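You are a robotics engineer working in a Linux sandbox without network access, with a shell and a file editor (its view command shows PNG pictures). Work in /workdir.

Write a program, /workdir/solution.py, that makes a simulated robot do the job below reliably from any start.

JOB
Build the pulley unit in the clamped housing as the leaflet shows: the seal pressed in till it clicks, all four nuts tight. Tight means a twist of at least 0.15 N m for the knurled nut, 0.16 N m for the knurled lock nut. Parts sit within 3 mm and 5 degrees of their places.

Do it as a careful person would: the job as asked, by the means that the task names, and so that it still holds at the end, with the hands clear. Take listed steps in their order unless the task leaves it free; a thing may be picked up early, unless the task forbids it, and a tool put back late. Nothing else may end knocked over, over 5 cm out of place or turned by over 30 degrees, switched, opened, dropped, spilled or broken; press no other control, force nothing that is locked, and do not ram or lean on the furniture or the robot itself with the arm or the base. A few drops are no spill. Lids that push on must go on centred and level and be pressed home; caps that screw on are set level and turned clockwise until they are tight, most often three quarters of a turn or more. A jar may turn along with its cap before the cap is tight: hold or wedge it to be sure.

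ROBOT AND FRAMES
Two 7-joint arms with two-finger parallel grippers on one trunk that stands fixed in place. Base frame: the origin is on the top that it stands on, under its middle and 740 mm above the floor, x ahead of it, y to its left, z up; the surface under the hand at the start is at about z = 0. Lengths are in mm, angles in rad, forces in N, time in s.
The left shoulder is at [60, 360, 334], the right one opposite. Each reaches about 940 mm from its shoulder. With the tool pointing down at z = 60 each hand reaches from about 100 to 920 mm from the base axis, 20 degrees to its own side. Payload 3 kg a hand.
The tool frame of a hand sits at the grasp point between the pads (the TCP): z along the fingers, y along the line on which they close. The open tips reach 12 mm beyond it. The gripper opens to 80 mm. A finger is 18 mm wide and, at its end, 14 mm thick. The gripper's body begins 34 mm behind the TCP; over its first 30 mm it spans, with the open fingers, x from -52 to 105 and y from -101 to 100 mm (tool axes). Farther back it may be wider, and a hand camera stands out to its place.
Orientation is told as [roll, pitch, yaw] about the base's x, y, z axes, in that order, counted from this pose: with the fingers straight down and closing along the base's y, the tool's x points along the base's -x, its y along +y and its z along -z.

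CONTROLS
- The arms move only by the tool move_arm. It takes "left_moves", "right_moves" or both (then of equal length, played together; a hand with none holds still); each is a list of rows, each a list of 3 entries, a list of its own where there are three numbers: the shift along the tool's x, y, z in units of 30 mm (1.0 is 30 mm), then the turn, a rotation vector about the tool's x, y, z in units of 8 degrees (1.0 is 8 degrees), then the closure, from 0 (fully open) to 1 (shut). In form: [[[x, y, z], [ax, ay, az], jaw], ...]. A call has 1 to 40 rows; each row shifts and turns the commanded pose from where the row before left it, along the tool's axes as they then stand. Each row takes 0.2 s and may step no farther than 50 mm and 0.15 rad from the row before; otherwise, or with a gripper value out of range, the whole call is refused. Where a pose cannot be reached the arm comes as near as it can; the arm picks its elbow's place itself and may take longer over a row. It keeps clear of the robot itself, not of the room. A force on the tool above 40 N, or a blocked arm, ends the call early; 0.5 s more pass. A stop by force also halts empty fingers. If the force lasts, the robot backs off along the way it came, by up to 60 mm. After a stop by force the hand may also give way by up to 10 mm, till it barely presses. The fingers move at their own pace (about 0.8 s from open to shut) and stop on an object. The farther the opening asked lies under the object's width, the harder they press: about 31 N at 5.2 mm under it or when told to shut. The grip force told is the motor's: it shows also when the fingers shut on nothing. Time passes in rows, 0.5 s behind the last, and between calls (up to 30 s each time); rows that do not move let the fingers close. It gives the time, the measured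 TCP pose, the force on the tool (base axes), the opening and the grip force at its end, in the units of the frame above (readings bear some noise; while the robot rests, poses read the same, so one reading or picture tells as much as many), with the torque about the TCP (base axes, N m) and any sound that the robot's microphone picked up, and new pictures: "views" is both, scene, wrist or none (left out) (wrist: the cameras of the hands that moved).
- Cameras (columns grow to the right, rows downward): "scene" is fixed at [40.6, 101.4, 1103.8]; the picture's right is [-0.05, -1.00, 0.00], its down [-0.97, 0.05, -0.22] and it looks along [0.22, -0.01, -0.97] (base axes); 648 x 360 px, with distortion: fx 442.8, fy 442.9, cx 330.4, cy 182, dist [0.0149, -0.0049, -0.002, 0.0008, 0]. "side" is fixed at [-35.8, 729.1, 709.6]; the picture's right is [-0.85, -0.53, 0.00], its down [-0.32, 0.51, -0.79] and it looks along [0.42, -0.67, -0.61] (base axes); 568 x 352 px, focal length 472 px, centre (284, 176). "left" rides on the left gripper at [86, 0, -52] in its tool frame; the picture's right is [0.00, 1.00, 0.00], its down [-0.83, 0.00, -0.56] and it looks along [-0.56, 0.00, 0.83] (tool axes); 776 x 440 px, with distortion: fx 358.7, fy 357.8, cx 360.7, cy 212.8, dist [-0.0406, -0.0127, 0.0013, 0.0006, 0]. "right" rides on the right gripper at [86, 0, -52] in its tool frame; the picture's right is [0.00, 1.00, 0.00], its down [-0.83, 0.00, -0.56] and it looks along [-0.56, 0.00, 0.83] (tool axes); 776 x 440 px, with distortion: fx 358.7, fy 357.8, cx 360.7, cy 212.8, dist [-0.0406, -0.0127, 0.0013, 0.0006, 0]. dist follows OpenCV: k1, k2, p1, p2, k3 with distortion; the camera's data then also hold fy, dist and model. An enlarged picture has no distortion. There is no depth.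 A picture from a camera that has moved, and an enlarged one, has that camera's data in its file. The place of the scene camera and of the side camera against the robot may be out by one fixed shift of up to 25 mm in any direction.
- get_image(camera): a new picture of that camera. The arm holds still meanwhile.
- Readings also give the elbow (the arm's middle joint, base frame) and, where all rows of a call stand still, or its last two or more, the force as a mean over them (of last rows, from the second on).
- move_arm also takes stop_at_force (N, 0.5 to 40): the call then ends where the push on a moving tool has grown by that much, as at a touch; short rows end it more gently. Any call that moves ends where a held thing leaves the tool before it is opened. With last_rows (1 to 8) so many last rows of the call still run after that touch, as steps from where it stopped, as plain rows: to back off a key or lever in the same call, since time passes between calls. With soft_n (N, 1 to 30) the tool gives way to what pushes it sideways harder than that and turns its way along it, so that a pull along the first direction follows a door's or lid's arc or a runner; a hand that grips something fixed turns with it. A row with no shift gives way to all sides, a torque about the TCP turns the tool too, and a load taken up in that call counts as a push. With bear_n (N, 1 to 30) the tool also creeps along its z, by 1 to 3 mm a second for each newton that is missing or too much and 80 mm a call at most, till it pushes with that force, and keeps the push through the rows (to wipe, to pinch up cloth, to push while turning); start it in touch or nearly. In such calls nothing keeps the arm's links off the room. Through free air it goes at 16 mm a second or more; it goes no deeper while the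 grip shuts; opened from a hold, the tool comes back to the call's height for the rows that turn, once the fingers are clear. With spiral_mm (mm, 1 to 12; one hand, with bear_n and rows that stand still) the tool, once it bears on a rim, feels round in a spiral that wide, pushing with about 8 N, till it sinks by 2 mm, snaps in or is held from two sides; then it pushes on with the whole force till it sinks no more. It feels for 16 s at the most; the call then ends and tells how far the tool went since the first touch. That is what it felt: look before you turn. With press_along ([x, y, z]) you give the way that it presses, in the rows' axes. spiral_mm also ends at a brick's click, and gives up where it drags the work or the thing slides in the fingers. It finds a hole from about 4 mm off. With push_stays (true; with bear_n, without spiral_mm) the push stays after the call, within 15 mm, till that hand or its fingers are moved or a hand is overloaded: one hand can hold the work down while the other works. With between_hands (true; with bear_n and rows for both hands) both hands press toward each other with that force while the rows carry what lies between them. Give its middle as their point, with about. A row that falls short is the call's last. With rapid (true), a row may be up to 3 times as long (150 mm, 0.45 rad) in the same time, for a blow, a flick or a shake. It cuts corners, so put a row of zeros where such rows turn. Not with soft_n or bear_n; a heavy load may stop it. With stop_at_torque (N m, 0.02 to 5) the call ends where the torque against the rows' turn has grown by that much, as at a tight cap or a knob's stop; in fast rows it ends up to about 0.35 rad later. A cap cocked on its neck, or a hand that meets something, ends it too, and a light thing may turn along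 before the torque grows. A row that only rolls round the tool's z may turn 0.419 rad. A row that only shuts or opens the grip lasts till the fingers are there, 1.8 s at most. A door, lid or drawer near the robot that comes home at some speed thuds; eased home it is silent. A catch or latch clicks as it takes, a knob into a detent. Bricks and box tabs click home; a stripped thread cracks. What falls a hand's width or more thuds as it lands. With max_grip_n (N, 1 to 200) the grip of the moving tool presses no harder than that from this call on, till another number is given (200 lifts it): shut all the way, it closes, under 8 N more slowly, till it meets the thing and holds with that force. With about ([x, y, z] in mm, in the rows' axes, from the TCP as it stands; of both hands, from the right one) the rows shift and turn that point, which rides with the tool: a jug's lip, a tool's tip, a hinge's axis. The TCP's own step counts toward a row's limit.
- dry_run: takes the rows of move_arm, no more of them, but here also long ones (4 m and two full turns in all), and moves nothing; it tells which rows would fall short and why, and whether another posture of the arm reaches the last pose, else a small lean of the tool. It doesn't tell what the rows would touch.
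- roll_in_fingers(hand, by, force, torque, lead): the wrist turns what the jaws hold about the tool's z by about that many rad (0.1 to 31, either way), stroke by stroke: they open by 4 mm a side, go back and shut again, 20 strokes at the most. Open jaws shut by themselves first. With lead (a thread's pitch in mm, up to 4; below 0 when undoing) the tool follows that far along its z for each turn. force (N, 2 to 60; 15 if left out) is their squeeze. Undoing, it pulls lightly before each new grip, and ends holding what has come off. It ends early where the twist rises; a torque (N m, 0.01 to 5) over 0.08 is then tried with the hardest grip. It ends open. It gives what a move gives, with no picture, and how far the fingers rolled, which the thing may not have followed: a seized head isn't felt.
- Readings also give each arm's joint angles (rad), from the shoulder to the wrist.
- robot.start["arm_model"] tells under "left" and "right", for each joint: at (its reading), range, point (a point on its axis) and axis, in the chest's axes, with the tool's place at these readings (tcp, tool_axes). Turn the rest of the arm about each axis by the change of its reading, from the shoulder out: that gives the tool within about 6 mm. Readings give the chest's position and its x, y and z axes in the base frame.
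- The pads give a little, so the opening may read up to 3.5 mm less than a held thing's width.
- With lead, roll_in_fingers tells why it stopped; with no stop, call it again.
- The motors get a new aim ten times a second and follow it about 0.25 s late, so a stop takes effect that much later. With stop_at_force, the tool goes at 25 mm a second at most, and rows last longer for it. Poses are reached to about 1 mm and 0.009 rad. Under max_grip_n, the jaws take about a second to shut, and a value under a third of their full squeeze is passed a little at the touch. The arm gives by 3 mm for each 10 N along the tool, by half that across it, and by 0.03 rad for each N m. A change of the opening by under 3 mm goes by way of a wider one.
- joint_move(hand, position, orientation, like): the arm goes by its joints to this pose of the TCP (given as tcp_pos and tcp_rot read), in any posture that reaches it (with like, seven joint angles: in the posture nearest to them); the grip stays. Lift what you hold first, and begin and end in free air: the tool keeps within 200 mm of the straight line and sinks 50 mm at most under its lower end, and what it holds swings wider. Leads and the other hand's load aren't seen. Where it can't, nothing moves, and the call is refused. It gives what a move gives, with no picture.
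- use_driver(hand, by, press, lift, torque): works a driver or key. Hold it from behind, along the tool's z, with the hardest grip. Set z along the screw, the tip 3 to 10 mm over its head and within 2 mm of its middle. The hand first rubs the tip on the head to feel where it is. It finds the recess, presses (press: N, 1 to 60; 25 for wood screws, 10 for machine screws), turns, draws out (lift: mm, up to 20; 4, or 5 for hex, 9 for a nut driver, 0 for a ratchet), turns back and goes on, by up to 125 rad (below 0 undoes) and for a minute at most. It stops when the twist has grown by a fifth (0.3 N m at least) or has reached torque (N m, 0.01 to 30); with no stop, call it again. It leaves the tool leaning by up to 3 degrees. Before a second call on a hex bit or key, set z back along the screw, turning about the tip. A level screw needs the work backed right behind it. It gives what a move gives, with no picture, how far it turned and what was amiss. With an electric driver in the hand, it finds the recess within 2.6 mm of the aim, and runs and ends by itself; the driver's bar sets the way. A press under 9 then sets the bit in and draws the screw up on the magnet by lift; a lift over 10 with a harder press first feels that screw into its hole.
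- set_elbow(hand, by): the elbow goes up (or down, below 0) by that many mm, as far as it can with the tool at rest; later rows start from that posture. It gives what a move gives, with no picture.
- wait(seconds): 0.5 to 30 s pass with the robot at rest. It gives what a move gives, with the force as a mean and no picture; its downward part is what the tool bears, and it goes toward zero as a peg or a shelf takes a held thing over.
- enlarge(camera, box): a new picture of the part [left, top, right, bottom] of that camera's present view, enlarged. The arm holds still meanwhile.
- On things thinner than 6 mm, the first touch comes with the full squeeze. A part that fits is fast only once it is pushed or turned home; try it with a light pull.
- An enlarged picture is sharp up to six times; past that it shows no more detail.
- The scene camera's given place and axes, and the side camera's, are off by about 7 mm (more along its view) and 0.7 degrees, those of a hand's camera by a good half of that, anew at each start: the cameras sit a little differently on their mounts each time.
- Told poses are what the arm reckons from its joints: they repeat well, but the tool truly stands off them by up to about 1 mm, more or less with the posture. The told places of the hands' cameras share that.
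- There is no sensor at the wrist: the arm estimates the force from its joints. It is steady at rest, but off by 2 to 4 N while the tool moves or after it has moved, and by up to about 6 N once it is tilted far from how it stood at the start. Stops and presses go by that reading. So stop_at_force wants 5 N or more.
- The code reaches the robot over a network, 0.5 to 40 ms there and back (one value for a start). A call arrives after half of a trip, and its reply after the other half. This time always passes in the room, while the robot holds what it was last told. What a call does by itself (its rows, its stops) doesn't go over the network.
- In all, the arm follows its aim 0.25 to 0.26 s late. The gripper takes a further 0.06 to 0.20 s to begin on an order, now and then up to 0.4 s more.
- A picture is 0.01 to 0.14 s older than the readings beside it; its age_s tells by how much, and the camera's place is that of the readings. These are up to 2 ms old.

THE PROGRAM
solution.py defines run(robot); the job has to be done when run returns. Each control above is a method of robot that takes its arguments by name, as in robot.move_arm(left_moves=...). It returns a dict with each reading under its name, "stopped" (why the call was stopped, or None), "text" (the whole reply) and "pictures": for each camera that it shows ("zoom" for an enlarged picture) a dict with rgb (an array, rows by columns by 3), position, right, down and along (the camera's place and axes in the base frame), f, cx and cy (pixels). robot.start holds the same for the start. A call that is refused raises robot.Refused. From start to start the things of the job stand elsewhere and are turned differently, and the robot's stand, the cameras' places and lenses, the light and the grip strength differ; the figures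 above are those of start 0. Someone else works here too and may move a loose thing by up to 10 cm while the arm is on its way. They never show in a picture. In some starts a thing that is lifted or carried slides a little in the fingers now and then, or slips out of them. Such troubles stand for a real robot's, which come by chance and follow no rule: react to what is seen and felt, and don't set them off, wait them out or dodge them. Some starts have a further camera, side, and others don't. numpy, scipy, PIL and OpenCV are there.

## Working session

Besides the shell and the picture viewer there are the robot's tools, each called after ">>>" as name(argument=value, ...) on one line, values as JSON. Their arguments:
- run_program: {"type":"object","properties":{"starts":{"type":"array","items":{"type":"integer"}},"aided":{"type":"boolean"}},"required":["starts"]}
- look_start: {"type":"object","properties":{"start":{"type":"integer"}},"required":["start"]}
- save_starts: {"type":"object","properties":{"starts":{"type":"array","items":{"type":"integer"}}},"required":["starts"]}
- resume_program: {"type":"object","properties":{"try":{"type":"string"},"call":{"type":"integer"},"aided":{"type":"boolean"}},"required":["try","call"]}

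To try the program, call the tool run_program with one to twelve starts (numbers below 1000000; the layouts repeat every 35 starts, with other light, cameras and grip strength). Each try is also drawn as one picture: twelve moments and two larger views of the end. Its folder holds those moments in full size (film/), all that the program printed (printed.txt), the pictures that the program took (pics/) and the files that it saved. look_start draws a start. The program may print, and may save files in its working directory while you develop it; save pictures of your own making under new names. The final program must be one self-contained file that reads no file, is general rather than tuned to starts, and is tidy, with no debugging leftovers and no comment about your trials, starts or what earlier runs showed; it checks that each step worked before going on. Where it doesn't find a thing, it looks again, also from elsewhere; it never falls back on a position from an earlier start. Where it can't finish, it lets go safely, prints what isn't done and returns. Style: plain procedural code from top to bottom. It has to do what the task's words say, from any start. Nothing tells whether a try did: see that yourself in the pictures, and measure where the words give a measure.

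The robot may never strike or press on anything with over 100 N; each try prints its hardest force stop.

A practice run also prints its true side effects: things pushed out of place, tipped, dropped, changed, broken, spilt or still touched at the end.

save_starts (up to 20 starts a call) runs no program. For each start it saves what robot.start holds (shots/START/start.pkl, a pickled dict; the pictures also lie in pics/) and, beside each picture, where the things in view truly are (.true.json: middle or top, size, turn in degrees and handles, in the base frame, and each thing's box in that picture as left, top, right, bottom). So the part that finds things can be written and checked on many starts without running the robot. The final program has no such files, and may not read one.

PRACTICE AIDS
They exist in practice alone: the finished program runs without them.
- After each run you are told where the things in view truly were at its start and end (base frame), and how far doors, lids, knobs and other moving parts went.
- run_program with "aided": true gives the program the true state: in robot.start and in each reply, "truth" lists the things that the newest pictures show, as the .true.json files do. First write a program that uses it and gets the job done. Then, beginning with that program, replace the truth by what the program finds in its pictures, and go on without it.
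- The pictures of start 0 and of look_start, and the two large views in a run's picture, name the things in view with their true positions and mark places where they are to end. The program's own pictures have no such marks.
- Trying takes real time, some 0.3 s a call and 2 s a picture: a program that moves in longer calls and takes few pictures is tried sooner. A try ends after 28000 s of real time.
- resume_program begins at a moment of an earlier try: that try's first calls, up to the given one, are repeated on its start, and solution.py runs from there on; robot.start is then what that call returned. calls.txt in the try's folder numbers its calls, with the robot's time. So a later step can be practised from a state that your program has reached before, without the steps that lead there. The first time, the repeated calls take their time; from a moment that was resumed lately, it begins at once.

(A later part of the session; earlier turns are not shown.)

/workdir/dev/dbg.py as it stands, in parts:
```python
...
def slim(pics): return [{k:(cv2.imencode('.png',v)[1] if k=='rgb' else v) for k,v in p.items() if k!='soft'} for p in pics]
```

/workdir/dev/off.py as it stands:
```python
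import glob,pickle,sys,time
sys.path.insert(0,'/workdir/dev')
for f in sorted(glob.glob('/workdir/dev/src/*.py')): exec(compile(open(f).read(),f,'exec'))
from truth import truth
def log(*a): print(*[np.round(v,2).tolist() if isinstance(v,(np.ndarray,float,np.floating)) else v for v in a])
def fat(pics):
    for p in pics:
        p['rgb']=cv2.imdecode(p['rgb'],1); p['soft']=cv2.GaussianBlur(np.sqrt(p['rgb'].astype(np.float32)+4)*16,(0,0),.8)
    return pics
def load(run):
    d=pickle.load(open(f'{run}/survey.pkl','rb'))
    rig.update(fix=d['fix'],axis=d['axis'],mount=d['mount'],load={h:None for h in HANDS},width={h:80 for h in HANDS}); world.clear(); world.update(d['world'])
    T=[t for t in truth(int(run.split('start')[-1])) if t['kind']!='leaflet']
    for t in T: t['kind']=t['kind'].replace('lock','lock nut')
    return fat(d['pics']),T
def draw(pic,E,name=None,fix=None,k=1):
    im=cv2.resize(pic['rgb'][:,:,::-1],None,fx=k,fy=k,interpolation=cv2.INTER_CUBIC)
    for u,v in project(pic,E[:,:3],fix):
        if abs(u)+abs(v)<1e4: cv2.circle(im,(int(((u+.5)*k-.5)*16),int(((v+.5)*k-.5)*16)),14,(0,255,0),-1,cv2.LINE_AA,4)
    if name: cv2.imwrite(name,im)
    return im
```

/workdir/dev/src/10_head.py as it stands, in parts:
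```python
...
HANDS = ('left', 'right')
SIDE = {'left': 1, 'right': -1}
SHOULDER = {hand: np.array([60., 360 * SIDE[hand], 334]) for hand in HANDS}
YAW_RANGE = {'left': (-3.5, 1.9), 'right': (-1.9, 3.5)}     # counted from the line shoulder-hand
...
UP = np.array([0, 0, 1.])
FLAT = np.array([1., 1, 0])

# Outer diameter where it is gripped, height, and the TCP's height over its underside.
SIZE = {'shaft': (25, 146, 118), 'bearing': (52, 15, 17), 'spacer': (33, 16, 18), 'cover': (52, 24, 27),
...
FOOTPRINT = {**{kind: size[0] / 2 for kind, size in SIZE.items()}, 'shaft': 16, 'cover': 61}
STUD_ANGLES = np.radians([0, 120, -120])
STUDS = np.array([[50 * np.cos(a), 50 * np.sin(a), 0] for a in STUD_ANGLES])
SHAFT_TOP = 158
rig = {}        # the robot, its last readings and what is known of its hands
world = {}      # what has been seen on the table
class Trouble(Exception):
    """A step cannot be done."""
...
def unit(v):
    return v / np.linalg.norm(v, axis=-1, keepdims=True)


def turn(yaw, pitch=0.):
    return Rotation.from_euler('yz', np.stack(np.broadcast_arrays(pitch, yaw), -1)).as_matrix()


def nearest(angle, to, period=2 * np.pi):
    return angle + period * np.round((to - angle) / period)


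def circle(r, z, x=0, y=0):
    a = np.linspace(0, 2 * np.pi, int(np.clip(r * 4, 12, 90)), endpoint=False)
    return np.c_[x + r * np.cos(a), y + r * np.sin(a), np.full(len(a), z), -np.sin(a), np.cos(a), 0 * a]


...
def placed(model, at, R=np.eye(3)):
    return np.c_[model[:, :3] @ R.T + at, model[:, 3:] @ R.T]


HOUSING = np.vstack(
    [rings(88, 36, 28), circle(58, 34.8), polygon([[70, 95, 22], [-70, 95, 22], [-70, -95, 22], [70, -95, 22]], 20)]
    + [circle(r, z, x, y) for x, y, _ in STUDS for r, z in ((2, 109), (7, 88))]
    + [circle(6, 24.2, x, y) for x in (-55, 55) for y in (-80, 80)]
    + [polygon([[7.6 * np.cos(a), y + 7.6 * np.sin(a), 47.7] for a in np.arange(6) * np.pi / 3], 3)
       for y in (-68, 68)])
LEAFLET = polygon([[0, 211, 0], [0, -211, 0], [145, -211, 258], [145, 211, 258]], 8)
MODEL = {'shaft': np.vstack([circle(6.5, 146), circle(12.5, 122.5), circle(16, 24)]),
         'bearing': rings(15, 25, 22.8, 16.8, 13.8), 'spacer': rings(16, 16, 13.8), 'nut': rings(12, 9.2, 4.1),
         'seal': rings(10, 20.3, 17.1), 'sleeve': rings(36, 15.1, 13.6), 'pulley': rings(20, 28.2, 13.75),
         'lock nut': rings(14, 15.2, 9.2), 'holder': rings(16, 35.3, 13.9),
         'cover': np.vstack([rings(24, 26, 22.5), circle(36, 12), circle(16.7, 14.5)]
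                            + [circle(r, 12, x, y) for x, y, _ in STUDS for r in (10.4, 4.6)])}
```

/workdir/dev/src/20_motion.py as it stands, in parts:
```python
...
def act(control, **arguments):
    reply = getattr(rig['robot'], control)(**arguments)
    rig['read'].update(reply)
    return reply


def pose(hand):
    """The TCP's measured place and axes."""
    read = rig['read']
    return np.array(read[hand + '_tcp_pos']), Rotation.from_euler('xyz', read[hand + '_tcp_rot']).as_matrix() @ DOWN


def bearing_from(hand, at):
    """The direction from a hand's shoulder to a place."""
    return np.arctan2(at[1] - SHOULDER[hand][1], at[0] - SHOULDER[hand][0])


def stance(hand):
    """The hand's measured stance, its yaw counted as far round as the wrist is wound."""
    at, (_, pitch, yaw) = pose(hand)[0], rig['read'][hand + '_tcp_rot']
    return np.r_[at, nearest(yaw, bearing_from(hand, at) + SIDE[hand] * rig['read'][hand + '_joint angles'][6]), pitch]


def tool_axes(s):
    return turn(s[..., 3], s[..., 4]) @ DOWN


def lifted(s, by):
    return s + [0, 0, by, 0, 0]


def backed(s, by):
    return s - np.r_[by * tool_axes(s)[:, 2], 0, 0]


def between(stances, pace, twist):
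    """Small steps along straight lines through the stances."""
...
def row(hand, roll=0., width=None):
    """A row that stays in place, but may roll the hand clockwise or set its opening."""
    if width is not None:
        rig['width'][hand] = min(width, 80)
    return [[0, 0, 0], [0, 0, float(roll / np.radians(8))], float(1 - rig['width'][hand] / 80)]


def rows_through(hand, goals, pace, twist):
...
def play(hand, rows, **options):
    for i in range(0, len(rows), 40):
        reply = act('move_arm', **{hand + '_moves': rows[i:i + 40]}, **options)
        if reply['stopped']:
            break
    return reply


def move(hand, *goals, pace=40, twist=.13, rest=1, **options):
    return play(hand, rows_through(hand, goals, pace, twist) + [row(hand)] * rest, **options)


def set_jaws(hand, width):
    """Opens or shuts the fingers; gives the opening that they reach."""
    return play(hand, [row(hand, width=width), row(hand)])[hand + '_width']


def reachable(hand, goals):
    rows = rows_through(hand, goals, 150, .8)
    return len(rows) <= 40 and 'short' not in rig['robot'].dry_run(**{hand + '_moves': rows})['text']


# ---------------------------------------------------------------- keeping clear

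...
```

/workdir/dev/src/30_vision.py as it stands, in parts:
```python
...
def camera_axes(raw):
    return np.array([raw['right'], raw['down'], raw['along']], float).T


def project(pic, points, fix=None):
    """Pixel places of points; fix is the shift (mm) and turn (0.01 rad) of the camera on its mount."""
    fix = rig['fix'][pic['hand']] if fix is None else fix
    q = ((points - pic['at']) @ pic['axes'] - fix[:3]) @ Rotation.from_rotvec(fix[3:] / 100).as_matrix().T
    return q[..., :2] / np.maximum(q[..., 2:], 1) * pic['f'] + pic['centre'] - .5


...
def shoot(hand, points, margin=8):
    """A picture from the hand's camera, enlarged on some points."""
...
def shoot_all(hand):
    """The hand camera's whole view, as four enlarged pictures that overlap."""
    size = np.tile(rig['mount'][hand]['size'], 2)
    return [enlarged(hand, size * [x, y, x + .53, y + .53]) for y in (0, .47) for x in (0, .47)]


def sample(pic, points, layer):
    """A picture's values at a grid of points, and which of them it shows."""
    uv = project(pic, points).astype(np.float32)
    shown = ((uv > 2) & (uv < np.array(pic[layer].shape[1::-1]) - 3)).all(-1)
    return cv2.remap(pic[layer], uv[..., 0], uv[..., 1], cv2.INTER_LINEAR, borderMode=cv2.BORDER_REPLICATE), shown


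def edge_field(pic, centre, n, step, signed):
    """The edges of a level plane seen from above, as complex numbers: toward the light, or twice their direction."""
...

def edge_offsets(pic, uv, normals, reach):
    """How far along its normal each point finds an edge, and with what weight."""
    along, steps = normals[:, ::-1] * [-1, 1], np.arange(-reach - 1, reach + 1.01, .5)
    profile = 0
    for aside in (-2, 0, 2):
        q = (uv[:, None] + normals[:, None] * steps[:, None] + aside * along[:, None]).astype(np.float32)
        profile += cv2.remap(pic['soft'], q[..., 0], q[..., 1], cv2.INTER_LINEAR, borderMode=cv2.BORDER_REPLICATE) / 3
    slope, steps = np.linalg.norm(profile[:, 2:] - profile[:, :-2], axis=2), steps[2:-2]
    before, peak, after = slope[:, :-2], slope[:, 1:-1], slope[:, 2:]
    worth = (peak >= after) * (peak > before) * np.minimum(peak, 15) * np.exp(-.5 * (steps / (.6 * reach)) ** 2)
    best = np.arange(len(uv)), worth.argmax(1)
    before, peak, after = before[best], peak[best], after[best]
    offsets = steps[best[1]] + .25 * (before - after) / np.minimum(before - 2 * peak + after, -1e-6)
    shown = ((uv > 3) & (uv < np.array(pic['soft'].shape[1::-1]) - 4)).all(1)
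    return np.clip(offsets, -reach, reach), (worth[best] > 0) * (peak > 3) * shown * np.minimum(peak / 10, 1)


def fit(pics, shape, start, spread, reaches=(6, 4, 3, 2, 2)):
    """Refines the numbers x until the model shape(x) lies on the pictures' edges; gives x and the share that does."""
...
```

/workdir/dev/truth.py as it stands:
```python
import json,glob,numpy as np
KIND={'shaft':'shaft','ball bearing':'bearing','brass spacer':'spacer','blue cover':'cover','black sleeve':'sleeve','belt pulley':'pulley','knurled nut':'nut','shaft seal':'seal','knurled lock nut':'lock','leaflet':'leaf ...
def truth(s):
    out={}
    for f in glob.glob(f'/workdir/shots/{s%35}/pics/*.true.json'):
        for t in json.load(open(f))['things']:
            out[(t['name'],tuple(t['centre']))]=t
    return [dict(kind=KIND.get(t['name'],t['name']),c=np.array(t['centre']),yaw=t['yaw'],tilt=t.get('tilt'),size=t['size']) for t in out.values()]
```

View /workdir/tmp/s.png

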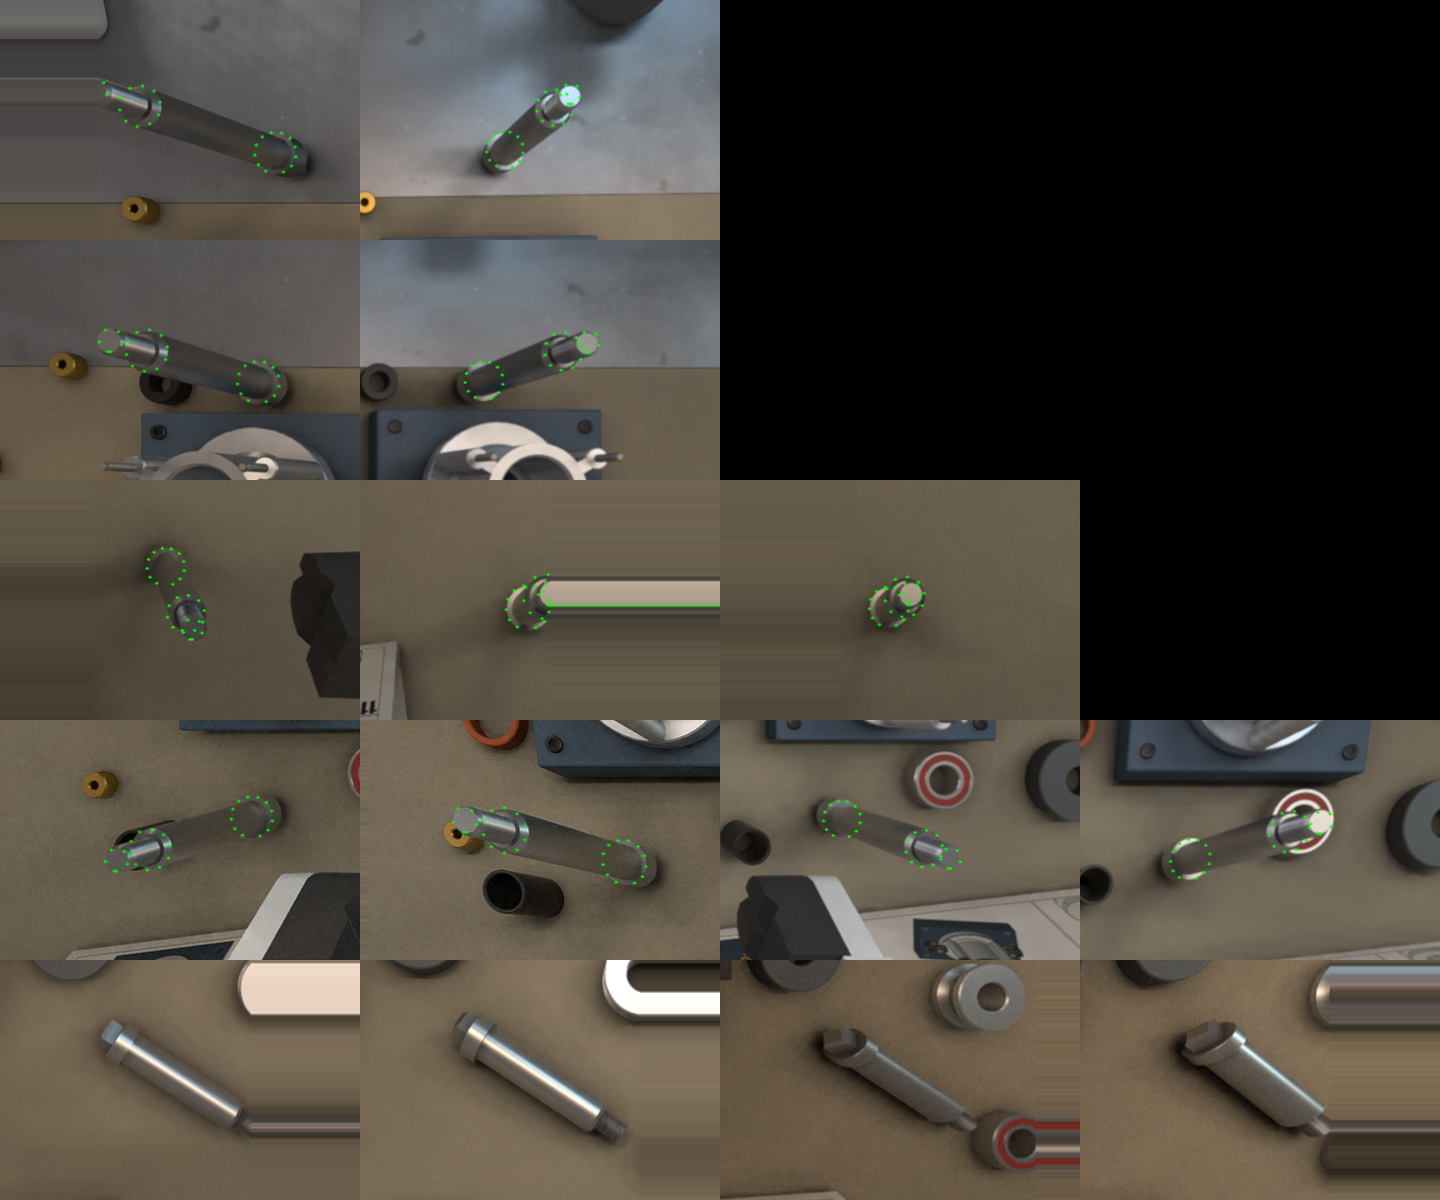

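```bash
cd /workdir; for r in 008 012 013 014 015; do echo "== $r"; sed -n '/^def run(robot)/,$p' runs/${r}_start8/solution.py | cut -c1-220; done; tail -12 runs/015_start8/printed.txt | cut -c1-330
```

```text
== 008
def run(robot):
    init(robot)
    T={}
    for t in robot.start['truth']: T.setdefault(t['name'],[]).append(np.array(t['centre'])*[1,1,0])
    sc,H,_=search(prepare(robot.start['pictures']['scene'],'scene'),HOUSING,np.array([320,0,0.]),300,3.); print(sc,H)
    move('left',[450,350,350]); move('right',[450,-300,350])
    calibrate('right',H); move('right',[400,-350,300],upright(.5))
    calibrate('left',H)
    h='left';c=T['shaft'][0]
    move(h,c+[0,0,230],upright(-1.2),rest=2)
    c,_=locate(h,'shaft',c,name='shaft.png')
    move(h,c+[0,0,118],width=50,rest=2); shoot(h)
    move(h,width=0)
    move(h,c+[0,0,240],rest=2); shoot(h)
    H=rig['house'][h]
    move(h,H+[0,0,240],rest=2); shoot(h)
    move(h,H+[0,0,146],rest=2); shoot(h)
    move(h,H+[0,0,120],step=1,stop_at_force=5,tag='touch')
    for i in range(10):
        move(h,R=turn_z(-.17)@rig['aim'][h][1],turn=.02,bear_n=6,tag='turn')
    shoot(h)
== 012
def run(robot):
    T=state8(robot);h='right';H=rig['house'][h]
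    move(h,width=27); move(h,[364.2,-77,114],upright(.75),rest=2)
    for by in(.5,2.,31,31,31):
        r=act('roll_in_fingers',hand=h,by=by,force=15,torque=.2,lead=1.);say('roll',h,r)
        shoot(h,H+STUDS[0]+[[20,20,95],[-20,-20,130]])
    print(r['text'])
    shoot(h)
== 013
def run(robot):
    T=state8(robot);h='right';H=rig['house'][h];S=np.array([364.2,-76.8,0])
    move(h,width=27); move(h,S+[0,0,118],upright(.75),rest=2);move(h,S+[0,0,116],upright(.75),rest=2)
    for i in range(34):
        z=116-min(i*.2,4)
        move(h,width=0,tag='shut')
        r=move(h,S+[0,0,z-.3],R=upright(-.75),sync=False,rest=2,tag='turn%d'%i);t=r[h+'_ft_torque'][2]
        r=move(h,width=27,tag='open');print('   twist',i,round(t-r[h+'_ft_torque'][2],2))
        if i%4==0 or i>22: shoot(h,S+[[14,14,95],[-14,-14,115]],2)
        move(h,R=upright(.75),tag='back')
    shoot(h)
== 014
def run(robot):
    T=state8(robot);h='right';H=rig['house'][h];S=np.array([364.2,-76.8,0])
    move(h,width=27); move(h,S+[0,0,112],upright(.6),rest=2)
    print('free',tq(h))
    for y in(.5,.4,.3): move(h,R=upright(y));print('   free',tq(h,5))
    move(h,S+[0,0,111],upright(.6),rest=2)
    move(h,width=0,tag='shut');print('shut',tq(h))
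    for y in(.58,.55,.5,.4,.3,.1,-.2): move(h,R=upright(y));print('   held',tq(h,5))
    move(h,width=27,tag='open');print('open',tq(h))
    move(h,S+[0,0,111],upright(.6),rest=2)
    for t in(.2,.3):
        r=act('roll_in_fingers',hand=h,by=1.,force=30,torque=t,lead=1.);say('roll',h,r)
        move(h,S+[0,0,111],upright(.6),rest=2)
    move(h,R=upright(-.75),rest=2);shoot(h,S+[[14,14,95],[-14,-14,115]],2)
== 015
def run(robot):
    T=state8(robot);h='right';H=rig['house'][h]
    move(h,pose(h)[0]+[0,0,90])
    move(h,H+[0,0,200],upright(0),width=50);move(h,H+[0,0,130],step=15);move(h,H+[0,0,110],step=1,stop_at_force=8,tag='palm')
    move(h,H+[0,0,200])
    o,a=pick(h,'seal',T['seal'][0],0.,16,'seal')
    move(h,(H-o)*[1,1,0]+[0,0,230],upright(0)); move(h,H-o+[0,0,165],rest=1)
    move(h,H-o+[0,0,140],step=10,rest=1); move(h,H-o+[0,0,118],step=5,rest=1); shoot(h)
    move(h,H*[1,1,0]-o*[1,1,0]+[0,0,120],step=1,stop_at_force=8,tag='down'); shoot(h,H+[[30,30,100],[-30,-30,120]])
    move(h,width=52,rest=3,tag='open'); shoot(h,H+[[30,30,100],[-30,-30,120]])
    move(h,H+[0,0,200],rest=2); shoot(h,H+[[40,40,100],[-40,-40,120]])
    R=upright(np.pi,.78);e=R@[-9,0,12]
    move(h,R=upright(np.pi/2));move(h,H-e+[0,0,190],R,width=33,rest=1); shoot(h,H+[[40,40,100],[-40,-40,120]])
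    move(h,H-e+[0,0,150],R,step=10,rest=1);move(h,H-e+[0,0,122],R,step=5,rest=1); shoot(h);act('get_image',camera='scene')
    for z in range(120,98,-2):
        r=move(h,H-e+[0,0,z],R,step=1,rest=2,sync=False,tag='press%d'%z);print('    edge',(pose(h)[0]+e-H).round(1))
        if r['stopped']: break
    shoot(h)
    move(h,H-e+[0,0,190],R,step=10,rest=1); shoot(h,H+[[40,40,100],[-40,-40,120]])
    move(h,H+[0,0,200],upright(np.pi),width=80,rest=2); shoot(h,H+[[40,40,100],[-40,-40,120]])
446 press108 r p[312.3 -78.  124.7] rot[-0.002, 0.78, 3.138] e[ 0.  -0.5  1.8] F[0.7, -0.9, 6.9] T[0.2, -0.08, -0.11] w32.6/0.4 heard: snap
    edge [  0.   -0.5 109.8]
448 press106 r p[312.3 -78.  124.6] rot[-0.005, 0.784, 3.136] e[ 0.  -0.5  3.7] F[-0.9, -2.7, 15.1] T[0.22, -0.14, -0.07] w32.6/0.2
    edge [  0.   -0.5 109.7]
449 press104 r p[312.3 -78.  124.5] rot[-0.007, 0.785, 3.135] e[ 0.  -0.5  5.6] F[-1.5, -4.7, 21.8] T[0.25, -0.17, -0.11] w32.6/0.1
    edge [  0.   -0.5 109.6]
450 press102 r p[312.2 -78.  124.5] rot[-0.007, 0.787, 3.135] e[-0.1 -0.5  7.6] F[-1.7, -5.2, 25.5] T[0.25, -0.15, -0.11] w32.6/0.1
    edge [-1.000e-01 -5.000e-01  1.096e+02]
452 press100 r p[312.2 -78.  124.4] rot[-0.009, 0.789, 3.133] e[-0.1 -0.5  9.5] F[-2.1, -6.5, 31.6] T[0.21, -0.23, -0.09] w32.6/0.0
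    edge [-1.000e-01 -5.000e-01  1.095e+02]
454 mv r p[312.2 -77.  195.1] rot[0.0, 0.77, 3.14] e[-0.1  0.5 -9.8] F[-0.5, -1.3, 0.3] T[0.27, -0.04, -0.09] w32.6/0.0
456 mv r p[315.2 -77.3 199.8] rot[0.009, -0.002, -3.136] e[ 0.9  0.2 -0.2] F[0.6, -0.9, -0.2] T[0.32, 0.14, 0.01] w79.8/0.1
```

```bash
cd /workdir; python3 - <<'E'
p='dev/src/10_head.py';s=open(p).read()
a=s.index('# Outer diameter');b=s.index('STUD_ANGLES')
s=s[:a]+'''# For each kind: the diameter where it is gripped, its height, and the TCP's height over its underside.
SIZE = {'shaft': (25, 146, 118), 'bearing': (52, 15, 17), 'spacer': (33, 16, 18), 'cover': (52, 24, 27),
        'nut': (20, 12, 15), 'seal': (42, 10, 15), 'sleeve': (31, 36, 36), 'pulley': (58, 20, 15),
        'lock nut': (32, 14, 15), 'holder': (72, 16, 0)}
# A radius on its top face, and the colour there: the logarithms of red/green, blue/green and green/100.
LOOKS = {'shaft': (4, .03, -.03, .3), 'bearing': (19.8, .84, -.15, -.65), 'spacer': (15, .22, -.6, .15),
         'cover': (24.2, -.25, .33, -.45), 'nut': (6.6, .28, -.8, .1), 'seal': (18.7, .7, -.47, -.43),
         'sleeve': (14.3, .08, -.1, -.8), 'pulley': (21, .03, -.03, .6), 'lock nut': (12.2, .1, -.07, -1.1),
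         'holder': (25, .03, -.03, -.3)}
COUNT = {**dict.fromkeys(SIZE, 1), 'bearing': 2, 'nut': 3}
'''+s[b:]
open(p,'w').write(s)

p='dev/src/20_motion.py';s=open(p).read()
a=s.index('# ---------------------------------------------------------------- keeping clear')
s=s[:a]+'''def downward(hand):
    return (pose(hand)[1].T @ -UP).tolist()


# ---------------------------------------------------------------- keeping clear

def discs(part):
    """The room that a part takes up, as upright cylinders: x, y, radius, height."""
    width, height, _ = SIZE[part['kind']]
    shape = np.array({'cover': [[0, 0, 36, 24]] + [[x, y, 11, 12] for x, y, _ in STUDS], 'shaft': [[0, 0, 16, 146]]
                      }.get(part['kind'], [[0, 0, width / 2, height]]), float)
    return np.c_[shape[:, :2] @ turn(part['yaw'])[:2, :2].T + part['at'][:2], shape[:, 2:]]


def gap(points, parts):
    """The distance from points to the nearest of some parts, the housing and the leaflet."""
    x, y, _ = world['housing']
    blocks = np.array([[x, y, 70, 95, 0, 25], [x, y, 12, 97, 0, 49], [x, y, 0, 0, 60, 110], [x, y, 0, 0, 29, 139],
                       [x, y, 0, 0, 16, SHAFT_TOP]]
                      + [[*disc[:2], 0, 0, *disc[2:]] for part in parts for disc in discs(part)])
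    aside = np.linalg.norm(np.maximum(abs(points[..., None, :2] - blocks[:, :2]) - blocks[:, 2:4], 0), axis=-1)
    aside, above = aside - blocks[:, 4], points[..., None, 2] - blocks[:, 5]
    low = np.where((aside > 0) & (above > 0), np.hypot(aside, above), np.maximum(aside, above)).min(-1)
    x, y, z = np.moveaxis((points - world['leaflet'][0]) @ turn(world['leaflet'][1]), -1, 0)
    return np.minimum(low, np.max([abs(y) - 212, .49 * z - .87 * x, z - 267], 0))


def arm_shape(hand, stances):
    """The wrist joint's place and whether the arm is at ease: neither folded up, stretched, nor leaning back."""
    along = tool_axes(stances)[..., 2]
    flange = stances[..., :3] - 207 * along - SHOULDER[hand]
    outward = flange * FLAT
    wrist = flange - 88 * unit(outward - along * (outward * along).sum(-1, keepdims=True))
    span = np.linalg.norm(wrist, axis=-1)
    rise = np.arcsin(wrist[..., 2] / span) + np.arccos(np.clip((span ** 2 - 47600) / (653 * span), -1, 1))
    return wrist + SHOULDER[hand], (span > 208) & (span < 700) & (327 * np.cos(rise) > -110)


def clearance(hand, stances, width, skip=None):
    """The least room that the hand, its wrist and its load have, for each stance."""
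    balls = [[x, side * (width / 2 + y), z, r] for side in (-1, 1)
             for x, y, z, r in ((-4, 7, 6, 7), (4, 7, 6, 7), (0, 8, -8, 10), (0, 16, -25, 14))]
    balls += [[0, y, z, r] for y in (-75, -38, 0, 38, 75) for z, r in ((-56, 27), (-85, 34))]
    balls += [[-38, 0, -57, 23], [88, 0, -56, 27], [52, 0, -80, 16], [0, 0, -135, 52], [0, 0, -195, 56],
              [0, 0, -250, 56]]
    if load := rig['load'][hand]:
        rim = circle(61 if load['kind'] == 'cover' else SIZE[load['kind']][0] / 2, 0)[::6]
        balls += [[*point, 3] for point in [load['at'], *placed(rim, load['at'], load['axes'])[:, :3]]]
    balls, parts = np.array(balls, float), [part for part in world['parts'] if part is not skip]
    centres = stances[:, None, :3] + balls[:, :3] @ np.swapaxes(tool_axes(stances), 1, 2)
    return np.minimum((gap(centres, parts) - balls[:, 3]).min(1), gap(arm_shape(hand, stances)[0], parts) - 70)


def raised(hand, s, height):
    """The stance brought up to a height, and out from the shoulder as far as the arm needs."""
    s = np.r_[s[:2], max(s[2], height), s[3:]]
    outward = np.r_[unit(s[:2] - SHOULDER[hand][:2]), 0, 0, 0]
    return next((s + by * outward for by in range(0, 260, 10) if arm_shape(hand, s + by * outward)[1]), s)


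def route(hand, goal):
    """The lowest clear way to a stance: up, round the shoulder, and down."""
    here, ways = stance(hand), []
    for height in (70, 150, 210, 270, 330):
        a, b = raised(hand, here, height), raised(hand, goal, height)
        arc, hub = np.linspace(a, b, int(np.linalg.norm(b[:2] - a[:2]) / 120) + 2), SHOULDER[hand][:2]
        radii = np.linspace(np.linalg.norm(a[:2] - hub), np.linalg.norm(b[:2] - hub), len(arc))
        arc[:, :2] = hub + unit(arc[:, :2] - hub) * radii[:, None]
        way = [raised(hand, s, 0) for s in arc] + [goal]
        steps = between([here, here, *way], 12, .12)
        room, count = clearance(hand, steps, max(rig['width'][hand], 60)), np.arange(len(steps))
        wanted = np.minimum(np.minimum(room[0] + 2 * count, room[-1] + 2 * count[::-1]) - 3, 18)
        ways.append((min((room - wanted).min(), 0), -height, way))
    return max(ways, key=lambda option: option[:2])[2]


def travel(hand, goal):
    """Takes the hand through free air to a stance; tells whether it is there."""
    reply = move(hand, *route(hand, goal), rest=2)
    return not reply['stopped'] and np.linalg.norm(pose(hand)[0] - goal[:3]) < 15


def park(hand):
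    y = SIDE[hand] * np.clip(450 + SIDE[hand] * world['housing'][1], 380, 520)
    goal = np.array([470, y, 330, -1.57 * SIDE[hand], 0])
    if np.linalg.norm(pose(hand)[0] - goal[:3]) > 20:
        travel(hand, goal)


def make_way_for(hand):
    park(HANDS[hand == 'left'])


def wrist_yaws(hand, place, yaws, margin=0):
    """Those of the yaws, give or take whole turns, that the wrist can take at a place; the easiest first."""
    ahead, (low, high) = bearing_from(hand, place), YAW_RANGE[hand]
    yaws = np.add.outer(yaws, 2 * np.pi * np.arange(-1, 2)).ravel() - ahead
    return [ahead + yaw for yaw in sorted(yaws, key=abs) if low + margin <= yaw <= high - margin]


'''
open(p,'w').write(s)

p='dev/src/30_vision.py';s=open(p).read()
a=s.index('def sample(');b=s.index('def edge_offsets')
s=s[:a]+'''def edge_field(pic, corner, size, step, signed):
    """The edges of a level plane seen from above, as complex numbers: toward the light, or twice their direction."""
    cells = np.float32([[0, 0, 0], [0, size[1], 0], [size[0], 0, 0], [*size, 0]])
    warp = cv2.getPerspectiveTransform(np.float32(project(pic, corner + cells * step)), cells[:, [1, 0]].copy())
    image = cv2.warpPerspective(pic['soft'], warp, (int(size[1]), int(size[0])), borderValue=(np.nan,) * 3)
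    image = cv2.GaussianBlur(image, (5, 5), .8) / 8
    slopes = [cv2.Sobel(layer, -1, 0, 1) + 1j * cv2.Sobel(layer, -1, 1, 0) for layer in cv2.split(image)]
    edges = sum(slope / 3 if signed else slope * slope for slope in slopes)
    shown = np.isfinite(edges)
    edges = np.where(shown, edges, 0)
    return edges / (abs(edges) + 4), shown


def match(pics, model, centre, reach, step, yaws=(0,), signed=False):
    """How well a model's edges are seen, for each yaw and each place of a grid round centre; and the grid's corner."""
    n, k = (np.ones(2) * reach / step).astype(int), int(np.linalg.norm(model[:, :2], axis=1).max() / step) + 2
    scores, corner = np.zeros((len(yaws), *(2 * n + 1)), np.float32), centre - np.r_[n, 0] * step
    for z in np.unique(model[:, 2]):
        fields, shown = zip(*(edge_field(pic, corner + [-k * step, -k * step, z], 2 * (n + k) + 1, step, signed)
                              for pic in pics))
        field = sum(fields) / np.maximum(np.float32(sum(shown)), 1)
        for score, yaw in zip(scores, yaws):
            edges, kernel = placed(model[model[:, 2] == z], 0, turn(yaw)), np.zeros((2 * k + 1, 2 * k + 1), complex)
            normals = unit(edges[:, 3:5]) @ [1j, -1]
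            np.add.at(kernel, tuple((edges[:, :2] / step + k).round().astype(int).T), normals ** (1 if signed else 2))
            for half in (np.real, np.imag):
                score += cv2.matchTemplate(np.float32(half(field)), np.float32(half(kernel)), cv2.TM_CCORR)
    return scores / len(model), corner


def search(pics, model, centre, reach, step, yaws=(0,), signed=False):
    """The best match: its score, place and yaw."""
    scores, corner = match(pics, model, centre, reach, step, yaws, signed)
    turned, i, j = np.unravel_index(scores.argmax(), scores.shape)
    return float(scores.max()), corner + np.array([i, j, 0]) * step, yaws[turned]


def colour_likeness(pics, kind, at):
    """How well the colour on top of a thing at a place suits its kind, from 0 to 1."""
    radius, *expected = LOOKS[kind]
    likeness = [0]
    for pic in pics:
        u, v = project(pic, circle(radius, SIZE[kind][1])[:, :3] + at).round().astype(int).T
        if min(u.min(), v.min()) >= 0 and u.max() < pic['rgb'].shape[1] and v.max() < pic['rgb'].shape[0]:
            r, g, b = np.median(pic['rgb'][v, u], 0) + 1.
            likeness.append(np.exp(-.5 * (((np.log([r / g, b / g, g / 100]) - expected) / [.25, .3, 1]) ** 2).sum()))
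    return max(likeness)


'''+s[b:]
open(p,'w').write(s)
E
cat > dev/src/40_survey.py <<'E'
# ---------------------------------------------------------------- finding things

def wake(robot):
    rig.update(robot=robot, read=dict(robot.start), width={}, mount={}, fix={}, load={}, axis={})
    world.update(parts=[], left=dict(COUNT), surveys=0)
    for hand in HANDS:
        raw = robot.start['pictures'].get(hand) or act('get_image', camera=hand)['pictures'][hand]
        at, R = pose(hand)
        rig['mount'][hand] = {'hand': hand, 'at': R.T @ (raw['position'] - at), 'axes': R.T @ camera_axes(raw),
                              'f': raw['f'], 'centre': np.array([raw['cx'], raw['cy']]),
                              'size': np.array(raw['rgb'].shape[1::-1])}
        rig['width'][hand], rig['fix'][hand], rig['load'][hand] = 80, np.zeros(6), None


def overview():
    """Views of the whole table from high above, from somewhat other places each time."""
    views, shift = [], (0, -60, 40)[world['surveys'] % 3]
    world['surveys'] += 1
    for hand in HANDS:
        rig['width'][hand] = 80
        move(hand, raised(hand, stance(hand), 340), np.array([530, 380 * SIDE[hand], 400, 0, .5]))
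    for hand in HANDS:
        for x, y in ((530, 130), (345, 130), (345, 380), (530, 380)):
            move(hand, np.array([x + abs(shift) / 3, (y + shift) * SIDE[hand], 400, 0, .6]), rest=2)
            views.append(shoot_all(hand))
    return views


def find_fixtures(views):
    """Finds the housing and the leaflet; tells whether both are seen."""
    pics = sum(views, [])
    housing, world['housing'], _ = search(pics, HOUSING, np.array([330., 0, 0]), (150, 300), 2.5)
    leaflet, *world['leaflet'] = search(pics, LEAFLET, np.array([530., 0, 0]), (160, 320), 4,
                                        np.radians(range(-20, 21)), signed=True)
    log('fixtures', housing, world['housing'], leaflet, *world['leaflet'])
    return min(housing, leaflet) > .2


def calibrate(hand):
    """Looks at the housing from all round, and so learns how the camera sits and where this arm finds the axis."""
    make_way_for(hand)
    axis, pics = world['housing'], []
    ahead = bearing_from(hand, axis)
    for yaw, pitch, out, z in ((0, .6, 60, 260), (-1.2, 0, 0, 185), (.4, 0, 0, 185), (1.9, 0, 0, 185), (3.2, 0, 0, 185)):
        travel(hand, np.r_[axis + turn(ahead) @ [out, 0, z], ahead - SIDE[hand] * yaw, pitch])
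        pics.append(shoot(hand, HOUSING[:, :3] + axis))
    axis = np.mean([search([pic], HOUSING, axis, 20, 1)[1] for pic in pics], 0)
    x, share = fit(pics, lambda x: (placed(HOUSING, x[6:9], turn(x[9] / 100)), x[:6]), np.r_[np.zeros(6), axis, 0],
                   [3, 3, 3, .5, .5, .5, 3, 3, .5, 1], (24, 20, 16, 12, 8, 6, 4, 3, 2, 2))
    rig['fix'][hand], rig['axis'][hand], world['housing'] = x[:6], x[6:9] * FLAT, x[6:9] * FLAT
    log('cal', hand, x, share)
    return share > .4


def sightings(views, kind):
    """Places on the table where at least two views seem to show a part of this kind, each with its merit."""
    model, pics, found = MODEL[kind][MODEL[kind][:, 2] > 12 * (kind == 'cover')], sum(views, []), []
    scores, corners = zip(*(match(view, model, np.array([360., -50, 0]), (330, 640), 1.5) for view in views))
    scores = np.sort([cv2.dilate(score[0], np.ones((2, 2))) for score in scores], 0)[-2:].mean(0)
    for i, j in np.argwhere((scores == cv2.dilate(scores, np.ones((11, 11)))) & (scores > .3)):
        at = corners[0] + np.array([i - .5, j - .5, 0]) * 1.5
        if gap(at, []) > 8:
            found.append({'kind': kind, 'at': at, 'yaw': 0, 'merit': scores[i, j] * colour_likeness(pics, kind, at)})
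    return found


def find_parts(views):
    """Notes the parts that lie on the table; where sightings overlap, the better and the larger one wins."""
    parts = world['parts'] = []
    found = [part for kind in SIZE if world['left'][kind] for part in sightings(views, kind) if part['merit'] > .35]
    for part in sorted(found, key=lambda part: -part['merit'] - SIZE[part['kind']][0] / 300):
        kind = part['kind']
        if (sum(other['kind'] == kind for other in parts) < world['left'][kind]
                and gap(part['at'], parts) > SIZE[kind][0] / 2 - 6):
            if kind == 'cover':
                part['yaw'] = search(sum(views, []), MODEL[kind], part['at'], 3, 1, np.radians(range(-60, 60, 3)))[2]
            parts.append(part)
            log('part', kind, part['at'], part['yaw'], part['merit'])


def survey():
    for _ in range(3):
        views = overview()
        if find_fixtures(views) and all(calibrate(hand) for hand in HANDS) and find_fixtures(views):
            world['housing'] = np.mean(list(rig['axis'].values()), 0)
            keep(views)
            return find_parts(views)
    raise Trouble('the housing and the leaflet cannot be made out')


def locate(hand, part):
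    """Finds a part's exact place from close above; tells whether it is still there."""
    model, spins = MODEL[part['kind']], np.radians(range(-60, 60, 2)) if part['kind'] == 'cover' else (0,)
    pic = shoot(hand, model[:, :3] + part['at'], 30)
    score, at, yaw = search([pic], model, part['at'], 10, .4, spins)
    x, share = fit([pic], lambda x: (placed(model, x[:3], turn(x[3] / 100)), None), np.r_[at, 100 * yaw],
                   [1, 1, .1, 2 if len(spins) > 1 else .001])
    log('locate', part['kind'], score, x, share, x[:3] - part['at'])
    draw(pic, placed(model, x[:3], turn(x[3] / 100)), '#loc.jpg')
    part.update(at=x[:3] * FLAT, yaw=x[3] / 100)
    return score > .4


E
cat > dev/src/50_grasp.py <<'E'
# ---------------------------------------------------------------- picking up and holding

def opening(kind):
    return min(SIZE[kind][0] + 16, 80)


def approach(grip):
    """The stances on the way to a grip: one to look from, and one just above it."""
    return [backed(lifted(grip, 22), 68), lifted(grip, 22), grip]


def grips(hand, part):
    """The stances in which a hand can grip a part, each with its cost."""
    ahead = bearing_from(hand, part['at'])
    yaw, pitch = (a.ravel() for a in np.meshgrid(ahead + np.arange(*YAW_RANGE[hand], .1), np.arange(0, .76, .075)))
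    z = SIZE[part['kind']][2] + 12 * (np.cos(pitch) - 1) + 9 * np.sin(pitch)
    stances = np.c_[part['at'] + z[:, None] * UP, yaw, pitch]
    stances = stances[arm_shape(hand, np.array([approach(s) for s in stances]))[1].all(1)]
    found = []
    for s in stances:
        room = clearance(hand, between(approach(s), 12, 1), opening(part['kind']), part).min()
        reach = np.linalg.norm(s[:2] - SHOULDER[hand][:2])
        if room > -1:
            found.append((40 * s[4] + 2 * abs(s[3] - ahead) + max(reach - 400, 0) / 25
                          - np.interp(room, [-1, 4, 20], [-25, 0, 8]), hand, part, s))
    return found


def plan_grasp(kind):
    """The easiest grip on any part of a kind that the arm can really reach."""
    options = [option for part in world['parts'] if part['kind'] == kind for hand in HANDS
               for option in grips(hand, part)]
    for _ in range(25):
        if not options:
            break
        cost, hand, part, grip = min(options, key=lambda option: option[0])
        make_way_for(hand)
        if reachable(hand, route(hand, approach(grip)[0]) + approach(grip)):
            log('grasp', kind, hand, grip, cost, clearance(hand, grip[None], opening(kind), part))
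            return hand, part, grip
        options = [o for o in options if o[1] != hand or o[2] is not part or np.abs(o[3] - grip)[3:] @ [1, 4] > .45]
    return None


def holds(hand):
    """Whether the fingers are still shut on the part."""
    load = rig['load'][hand]
    return bool(load) and abs(rig['read'][hand + '_width'] - SIZE[load['kind']][0] + 1.5) < 3.5


def let_go(hand, width):
    set_jaws(hand, width)
    rig['load'][hand] = None


def pick(hand, part, grip):
    """Grips a part and lifts it off the table; tells whether it is held."""
    kind, rig['width'][hand] = part['kind'], 80
    if not travel(hand, approach(grip)[0]) or not locate(hand, part):
        return False
    grip[:2], rig['width'][hand] = part['at'][:2], opening(kind)
    if not (move(hand, backed(approach(grip)[1], 25))['stopped']
            or move(hand, approach(grip)[1], pace=5, stop_at_force=10)['stopped']
            or move(hand, grip, pace=5, stop_at_force=10)['stopped']):
        set_jaws(hand, 0)
        at, R = pose(hand)
        rig['load'][hand] = {'kind': kind, 'at': R.T @ (part['at'] - at), 'axes': R.T @ turn(part['yaw'])}
        if holds(hand):
            world['parts'] = [other for other in world['parts'] if other is not part]
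            move(hand, approach(grip)[1], pace=10)
            return True
        let_go(hand, opening(kind))
    move(hand, *approach(grip)[1::-1], pace=20)
    return False


def fetch(kind):
    """Picks up a part of a kind, looking over the table again where that fails; gives the hand that holds it."""
    for _ in range(5):
        plan = plan_grasp(kind)
        if plan and pick(*plan):
            return plan[0]
        find_parts(overview())
    raise Trouble(f'the {kind} cannot be found or picked up')


def inspect_load(hand):
    """Measures how the part sits between the fingers; tells whether it is seen there."""
    load, (at, R) = rig['load'][hand], pose(hand)
    model = MODEL[load['kind']]
    pic = shoot(hand, placed(model, at + R @ load['at'], R @ load['axes'])[:, :3], 35)
    pivot = min(SIZE[load['kind']][1:]) * UP

    def seat(x):
        """The part's place and axes in the tool's frame after a shift, a lean and a spin."""
        axes = turn(0, x[3] / 100) @ load['axes'] @ turn(x[4] / 100)
        return load['at'] + (load['axes'] - axes) @ pivot + x[:3], axes

    guesses, tilt = [], np.arctan2(load['axes'][0, 2], -load['axes'][2, 2])
    for lean in np.arange(min(tilt, 0) - .2, max(tilt, 0) + .21, .02 if load['kind'] == 'shaft' else .05) * 100:
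        origin, axes = seat([0, 0, 0, lean, 0])
        seen = {**pic, 'at': (R.T @ (pic['at'] - at) - origin) @ axes, 'axes': axes.T @ R.T @ pic['axes']}
        for z in np.arange(-6, 3.1, 1.5):
            score, shift, _ = search([seen], model, z * UP, 6, .3)
            guesses.append((score, [*axes @ shift, lean, 0]))
    score, guess = max(guesses)
    x, share = fit([pic], lambda x: (placed(placed(model, *seat(x)), at, R), None), guess,
                   [1, 1, 1, 3, 2 if load['kind'] == 'cover' else .001], (10, 8, 6, 4, 3, 2, 2))
    log('in hand', load['kind'], score, x, share, 'y', seat(x)[0][1])
    draw(pic, placed(placed(model, *seat(x)), at, R), '#hand.jpg')
    if score > .3:
        load['at'], load['axes'] = seat(x)
    return score > .3


def holding_stance(hand, place, yaw):
    """The stance near a yaw in which the held part stands upright on a place, a cover's holes toward the studs."""
    load = rig['load'][hand]
    s = np.array([0, 0, 0, yaw, np.arctan2(load['axes'][0, 2], -load['axes'][2, 2])])
    if load['kind'] == 'cover':
        ear = tool_axes(s) @ load['axes'][:, 0]
        s[3] -= nearest(np.arctan2(ear[1], ear[0]), 0, 2 * np.pi / 3)
    s[:3] = place - tool_axes(s) @ load['at']
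    return s


E
cat > dev/src/60_build.py <<'E'
# ---------------------------------------------------------------- building

def carry(hand, place, yaws):
    """Brings the held part to a place above the housing; tells whether it is still in the fingers."""
    for yaw in wrist_yaws(hand, place, yaws, .1):
        goal = holding_stance(hand, place, yaw)
        if reachable(hand, route(hand, goal) + [lifted(goal, -60)]):
            travel(hand, goal)
            return holds(hand) and inspect_load(hand)
    raise Trouble('the arm cannot bring the part over the housing')


def lower(hand, place, heights):
    """Lowers the held part's underside along an upright line, feeling round where it catches."""
    for z in heights:
        goal = holding_stance(hand, place + z * UP, stance(hand)[3])
        if move(hand, goal, pace=5, twist=.03, stop_at_force=10)['stopped'] and holds(hand) and z == heights[-1]:
            if stance(hand)[2] > goal[2] + 2.5:
                play(hand, [row(hand)] * 2, bear_n=8, spiral_mm=4, press_along=downward(hand))
            break


def withdraw(hand):
    move(hand, raised(hand, stance(hand), 195), pace=25)


def height_seen(hand, kind, spot, heights):
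    """Looks down on a spot of the housing: at which of the heights does a part's underside seem to be, and how surely?"""
    place, yaw = rig['axis'][hand] + spot, stance(hand)[3]
    rig['width'][hand] = 80
    move(hand, raised(hand, np.r_[place + turn(yaw) @ [30, 0, 200], yaw, 0], 0), rest=2)
    model = MODEL[kind][MODEL[kind][:, 2] > SIZE[kind][1] - 30]
    pic = shoot(hand, np.vstack([model[:, :3] + place + z * UP for z in (heights[0], heights[-1])]))
    scores = [search([pic], model, place + z * UP, 1.5, .25)[0] for z in heights]
    z = heights[np.argmax(scores)]
    log('height', kind, z, max(scores), [int(100 * s) for s in scores[::2]])
    draw(pic, placed(model, search([pic], model, place + z * UP, 1.5, .25)[1]), '#seat.jpg')
    return z, max(scores)


def seat_shaft():
    hand = fetch('shaft')
    axis = rig['axis'][hand]
    carry(hand, axis + 130 * UP, bearing_from(hand, axis) + np.arange(-1, 1.1, .5))
    lower(hand, axis, (130, 32))
    move(hand, holding_stance(hand, axis + 9 * UP, stance(hand)[3]), pace=1.5, stop_at_force=7)
    move(hand, np.r_[axis * 0 + stance(hand)[:3], stance(hand)[3:] - [1.3, 0]], twist=.04, bear_n=6,
         press_along=downward(hand))
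    let_go(hand, 45)
    withdraw(hand)
    height_seen(hand, 'shaft', 0, np.arange(4, 30))
    world['left']['shaft'] -= 1


def thread_on(kind, seat):
    hand = fetch(kind)
    axis = rig['axis'][hand]
    carry(hand, axis + 175 * UP, bearing_from(hand, axis) + np.arange(-1, 1.1, .5))
    over = stance(hand)[2] - 175
    lower(hand, axis, (175, 163, max(126.5 - over, seat + 1)))
    let_go(hand, opening(kind))
    withdraw(hand)
    height_seen(hand, kind, 0, np.arange(seat - 6, 150))
    world['left'][kind] -= 1
    return hand


def tighten(hand, kind, spot, middle, tops):
    """Screws a nut down in strokes about a middle yaw, till the wrist feels it tight."""
    place, wide, sweep = rig['axis'][hand] + spot, SIZE[kind][0] + 7, .75
    stroke = ([row(hand, width=0), row(hand)] + [row(hand, sweep / 2)] * 4 + [row(hand), row(hand, width=wide)]
              + [row(hand, -sweep / 2)] * 4 + [row(hand)])
    travel(hand, np.r_[place + 195 * UP, middle + sweep, 0])
    move(hand, np.r_[place + (tops[0] + 20) * UP, middle + sweep, 0], pace=20)
    move(hand, np.r_[place + tops[0] * UP, middle + sweep, 0], pace=5, stop_at_force=10)
    for z in tops:
        play(hand, rows_through(hand, [np.r_[place + z * UP, middle + sweep, 0]], 10, .13) + stroke * 3)
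    act('roll_in_fingers', hand=hand, by=1, force=30, torque=.19, lead=1)
    rig['width'][hand] = wide
    withdraw(hand)


def fit_nut(angle, stud):
    hand = fetch('nut')
    place = rig['axis'][hand] + stud
    carry(hand, place + 175 * UP, angle + np.linspace(-.7, .7, 5))
    lower(hand, place, (175, 116, 101.5))
    let_go(hand, 27)
    withdraw(hand)
    height_seen(hand, 'nut', stud, np.arange(88, 116, .5))
    world['left']['nut'] -= 1
    hand = next(h for h in (hand, *HANDS) if wrist_yaws(h, place, [angle], .8))
    make_way_for(hand)
    tighten(hand, 'nut', stud, wrist_yaws(hand, place, [angle], .8)[0], np.linspace(115, 111.5, 9))
    height_seen(hand, 'nut', stud, np.arange(88, 116, .5))


def press_seal(hand):
    axis = rig['axis'][hand]
    s = np.array([0, 0, 0, bearing_from(hand, axis), .78])
    s[:3] = axis - tool_axes(s) @ [-9, 0, 12]
    rig['width'][hand] = 33
    travel(hand, lifted(s, 190))
    move(hand, lifted(s, 150), pace=15)
    move(hand, lifted(s, 120), pace=5, stop_at_force=10)
    move(hand, lifted(s, 103), pace=1.5, stop_at_force=20)
    withdraw(hand)
    height_seen(hand, 'seal', 0, np.arange(94, 115, .5))


def run(robot):
    wake(robot)
    try:
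        survey()
        seat_shaft()
        for kind, seat in (('bearing', 36.5), ('spacer', 51.5), ('bearing', 67.5), ('cover', 83)):
            thread_on(kind, seat)
        for angle, stud in zip(STUD_ANGLES, STUDS):
            fit_nut(angle, stud)
        press_seal(thread_on('seal', 102))
        thread_on('sleeve', 82.5)
        thread_on('pulley', 118.5)
        hand = thread_on('lock nut', 144)
        tighten(hand, 'lock nut', 0, bearing_from(hand, rig['axis'][hand]), np.linspace(160, 154, 9))
        height_seen(hand, 'lock nut', 0, np.arange(130, 160, .5))
    except Trouble as trouble:
        print('Not done:', trouble)
    for hand in HANDS:
        park(hand)
E
cat >> dev/dbg.py <<'E'
def keep(views): pickle.dump(dict(pics=slim(sum(views,[])),fix=rig['fix'],axis=rig['axis'],world=world,mount=rig['mount']),open('survey.pkl','wb'))
E
cat > tmp/a.py <<'E'
exec(open('/workdir/dev/off.py').read())
import truth as TT
for run in sorted(glob.glob('runs/020_*'))[int(sys.argv[1])::2]:
    pics,T=load(run);t0=time.time();views=[pics[i:i+4] for i in range(0,len(pics),4)];world['left']=dict(COUNT);H=world['housing']
    L=log;log=lambda *a:0
    find_fixtures(views);dH=world['housing']-H;world['housing']=H;find_parts(views);log=L
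    out=[]
    for t in T:
        m=[p for p in world['parts'] if p['kind']==t['kind'] and np.linalg.norm(p['at'][:2]-t['c'][:2])<(18 if t['kind']=='cover' else 5)]
        out.append(f"{t['kind'][:3]}{m[0]['merit']*100:.0f}" if m else 'MISS-'+t['kind'])
    print(run[-2:],dH[:2].round(),*out,len(world['parts']),round(time.time()-t0),flush=True)
E
(python3 tmp/a.py 0 & python3 tmp/a.py 1; wait)
```

```text
36 [-1.  1.] MISS-shaft bea94 bea98 spa94 cov88 sle91 pul98 nut93 nut92 nut91 sea48 loc74 hol94 12 6
37 [-0.  1.] sha44 bea97 bea95 spa94 cov78 sle94 pul93 nut97 nut67 nut97 sea98 loc84 hol94 13 6
39 [ 0. -1.] MISS-shaft bea98 bea96 spa85 cov82 sle92 pul98 nut91 nut97 nut99 sea95 loc70 hol92 12 6
40 [-0. -0.] sha43 bea97 bea94 spa95 cov86 sle94 pul98 nut90 nut95 nut93 sea96 loc82 hol91 13 6
41 [-0.  1.] sha42 bea97 bea90 spa96 cov79 sle87 pul98 nut45 nut91 nut91 sea97 loc72 hol95 13 6
42 [-0. -0.] sha49 bea97 bea97 spa94 cov90 sle59 pul95 nut91 nut80 nut93 sea97 loc85 hol94 13 6
44 [0. 0.] sha54 bea87 bea98 spa97 cov61 sle75 pul94 nut90 nut93 nut91 sea96 loc72 hol93 13 6
45 [-0.  0.] sha52 bea95 bea79 spa93 cov81 sle91 pul92 nut84 nut91 nut92 sea95 loc80 hol96 MISS-copper cylinder 13 6
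47 [0. 0.] MISS-shaft bea94 bea96 spa90 cov88 sle93 pul96 nut40 nut94 nut93 sea97 loc76 hol94 12 6
49 [0. 1.] sha58 bea94 bea96 spa89 cov85 sle89 pul98 nut86 nut93 nut96 sea97 loc84 hol94 MISS-copper cylinder MISS-brass cylinder 13 7
52 [-1.  1.] sha55 bea98 bea98 spa97 cov87 sle88 pul93 nut85 nut95 nut43 sea97 loc71 hol95 13 6
57 [ 0. -1.] sha42 bea98 bea94 spa91 cov84 sle93 pul95 nut88 nut47 nut95 sea98 loc85 hol93 13 6
```

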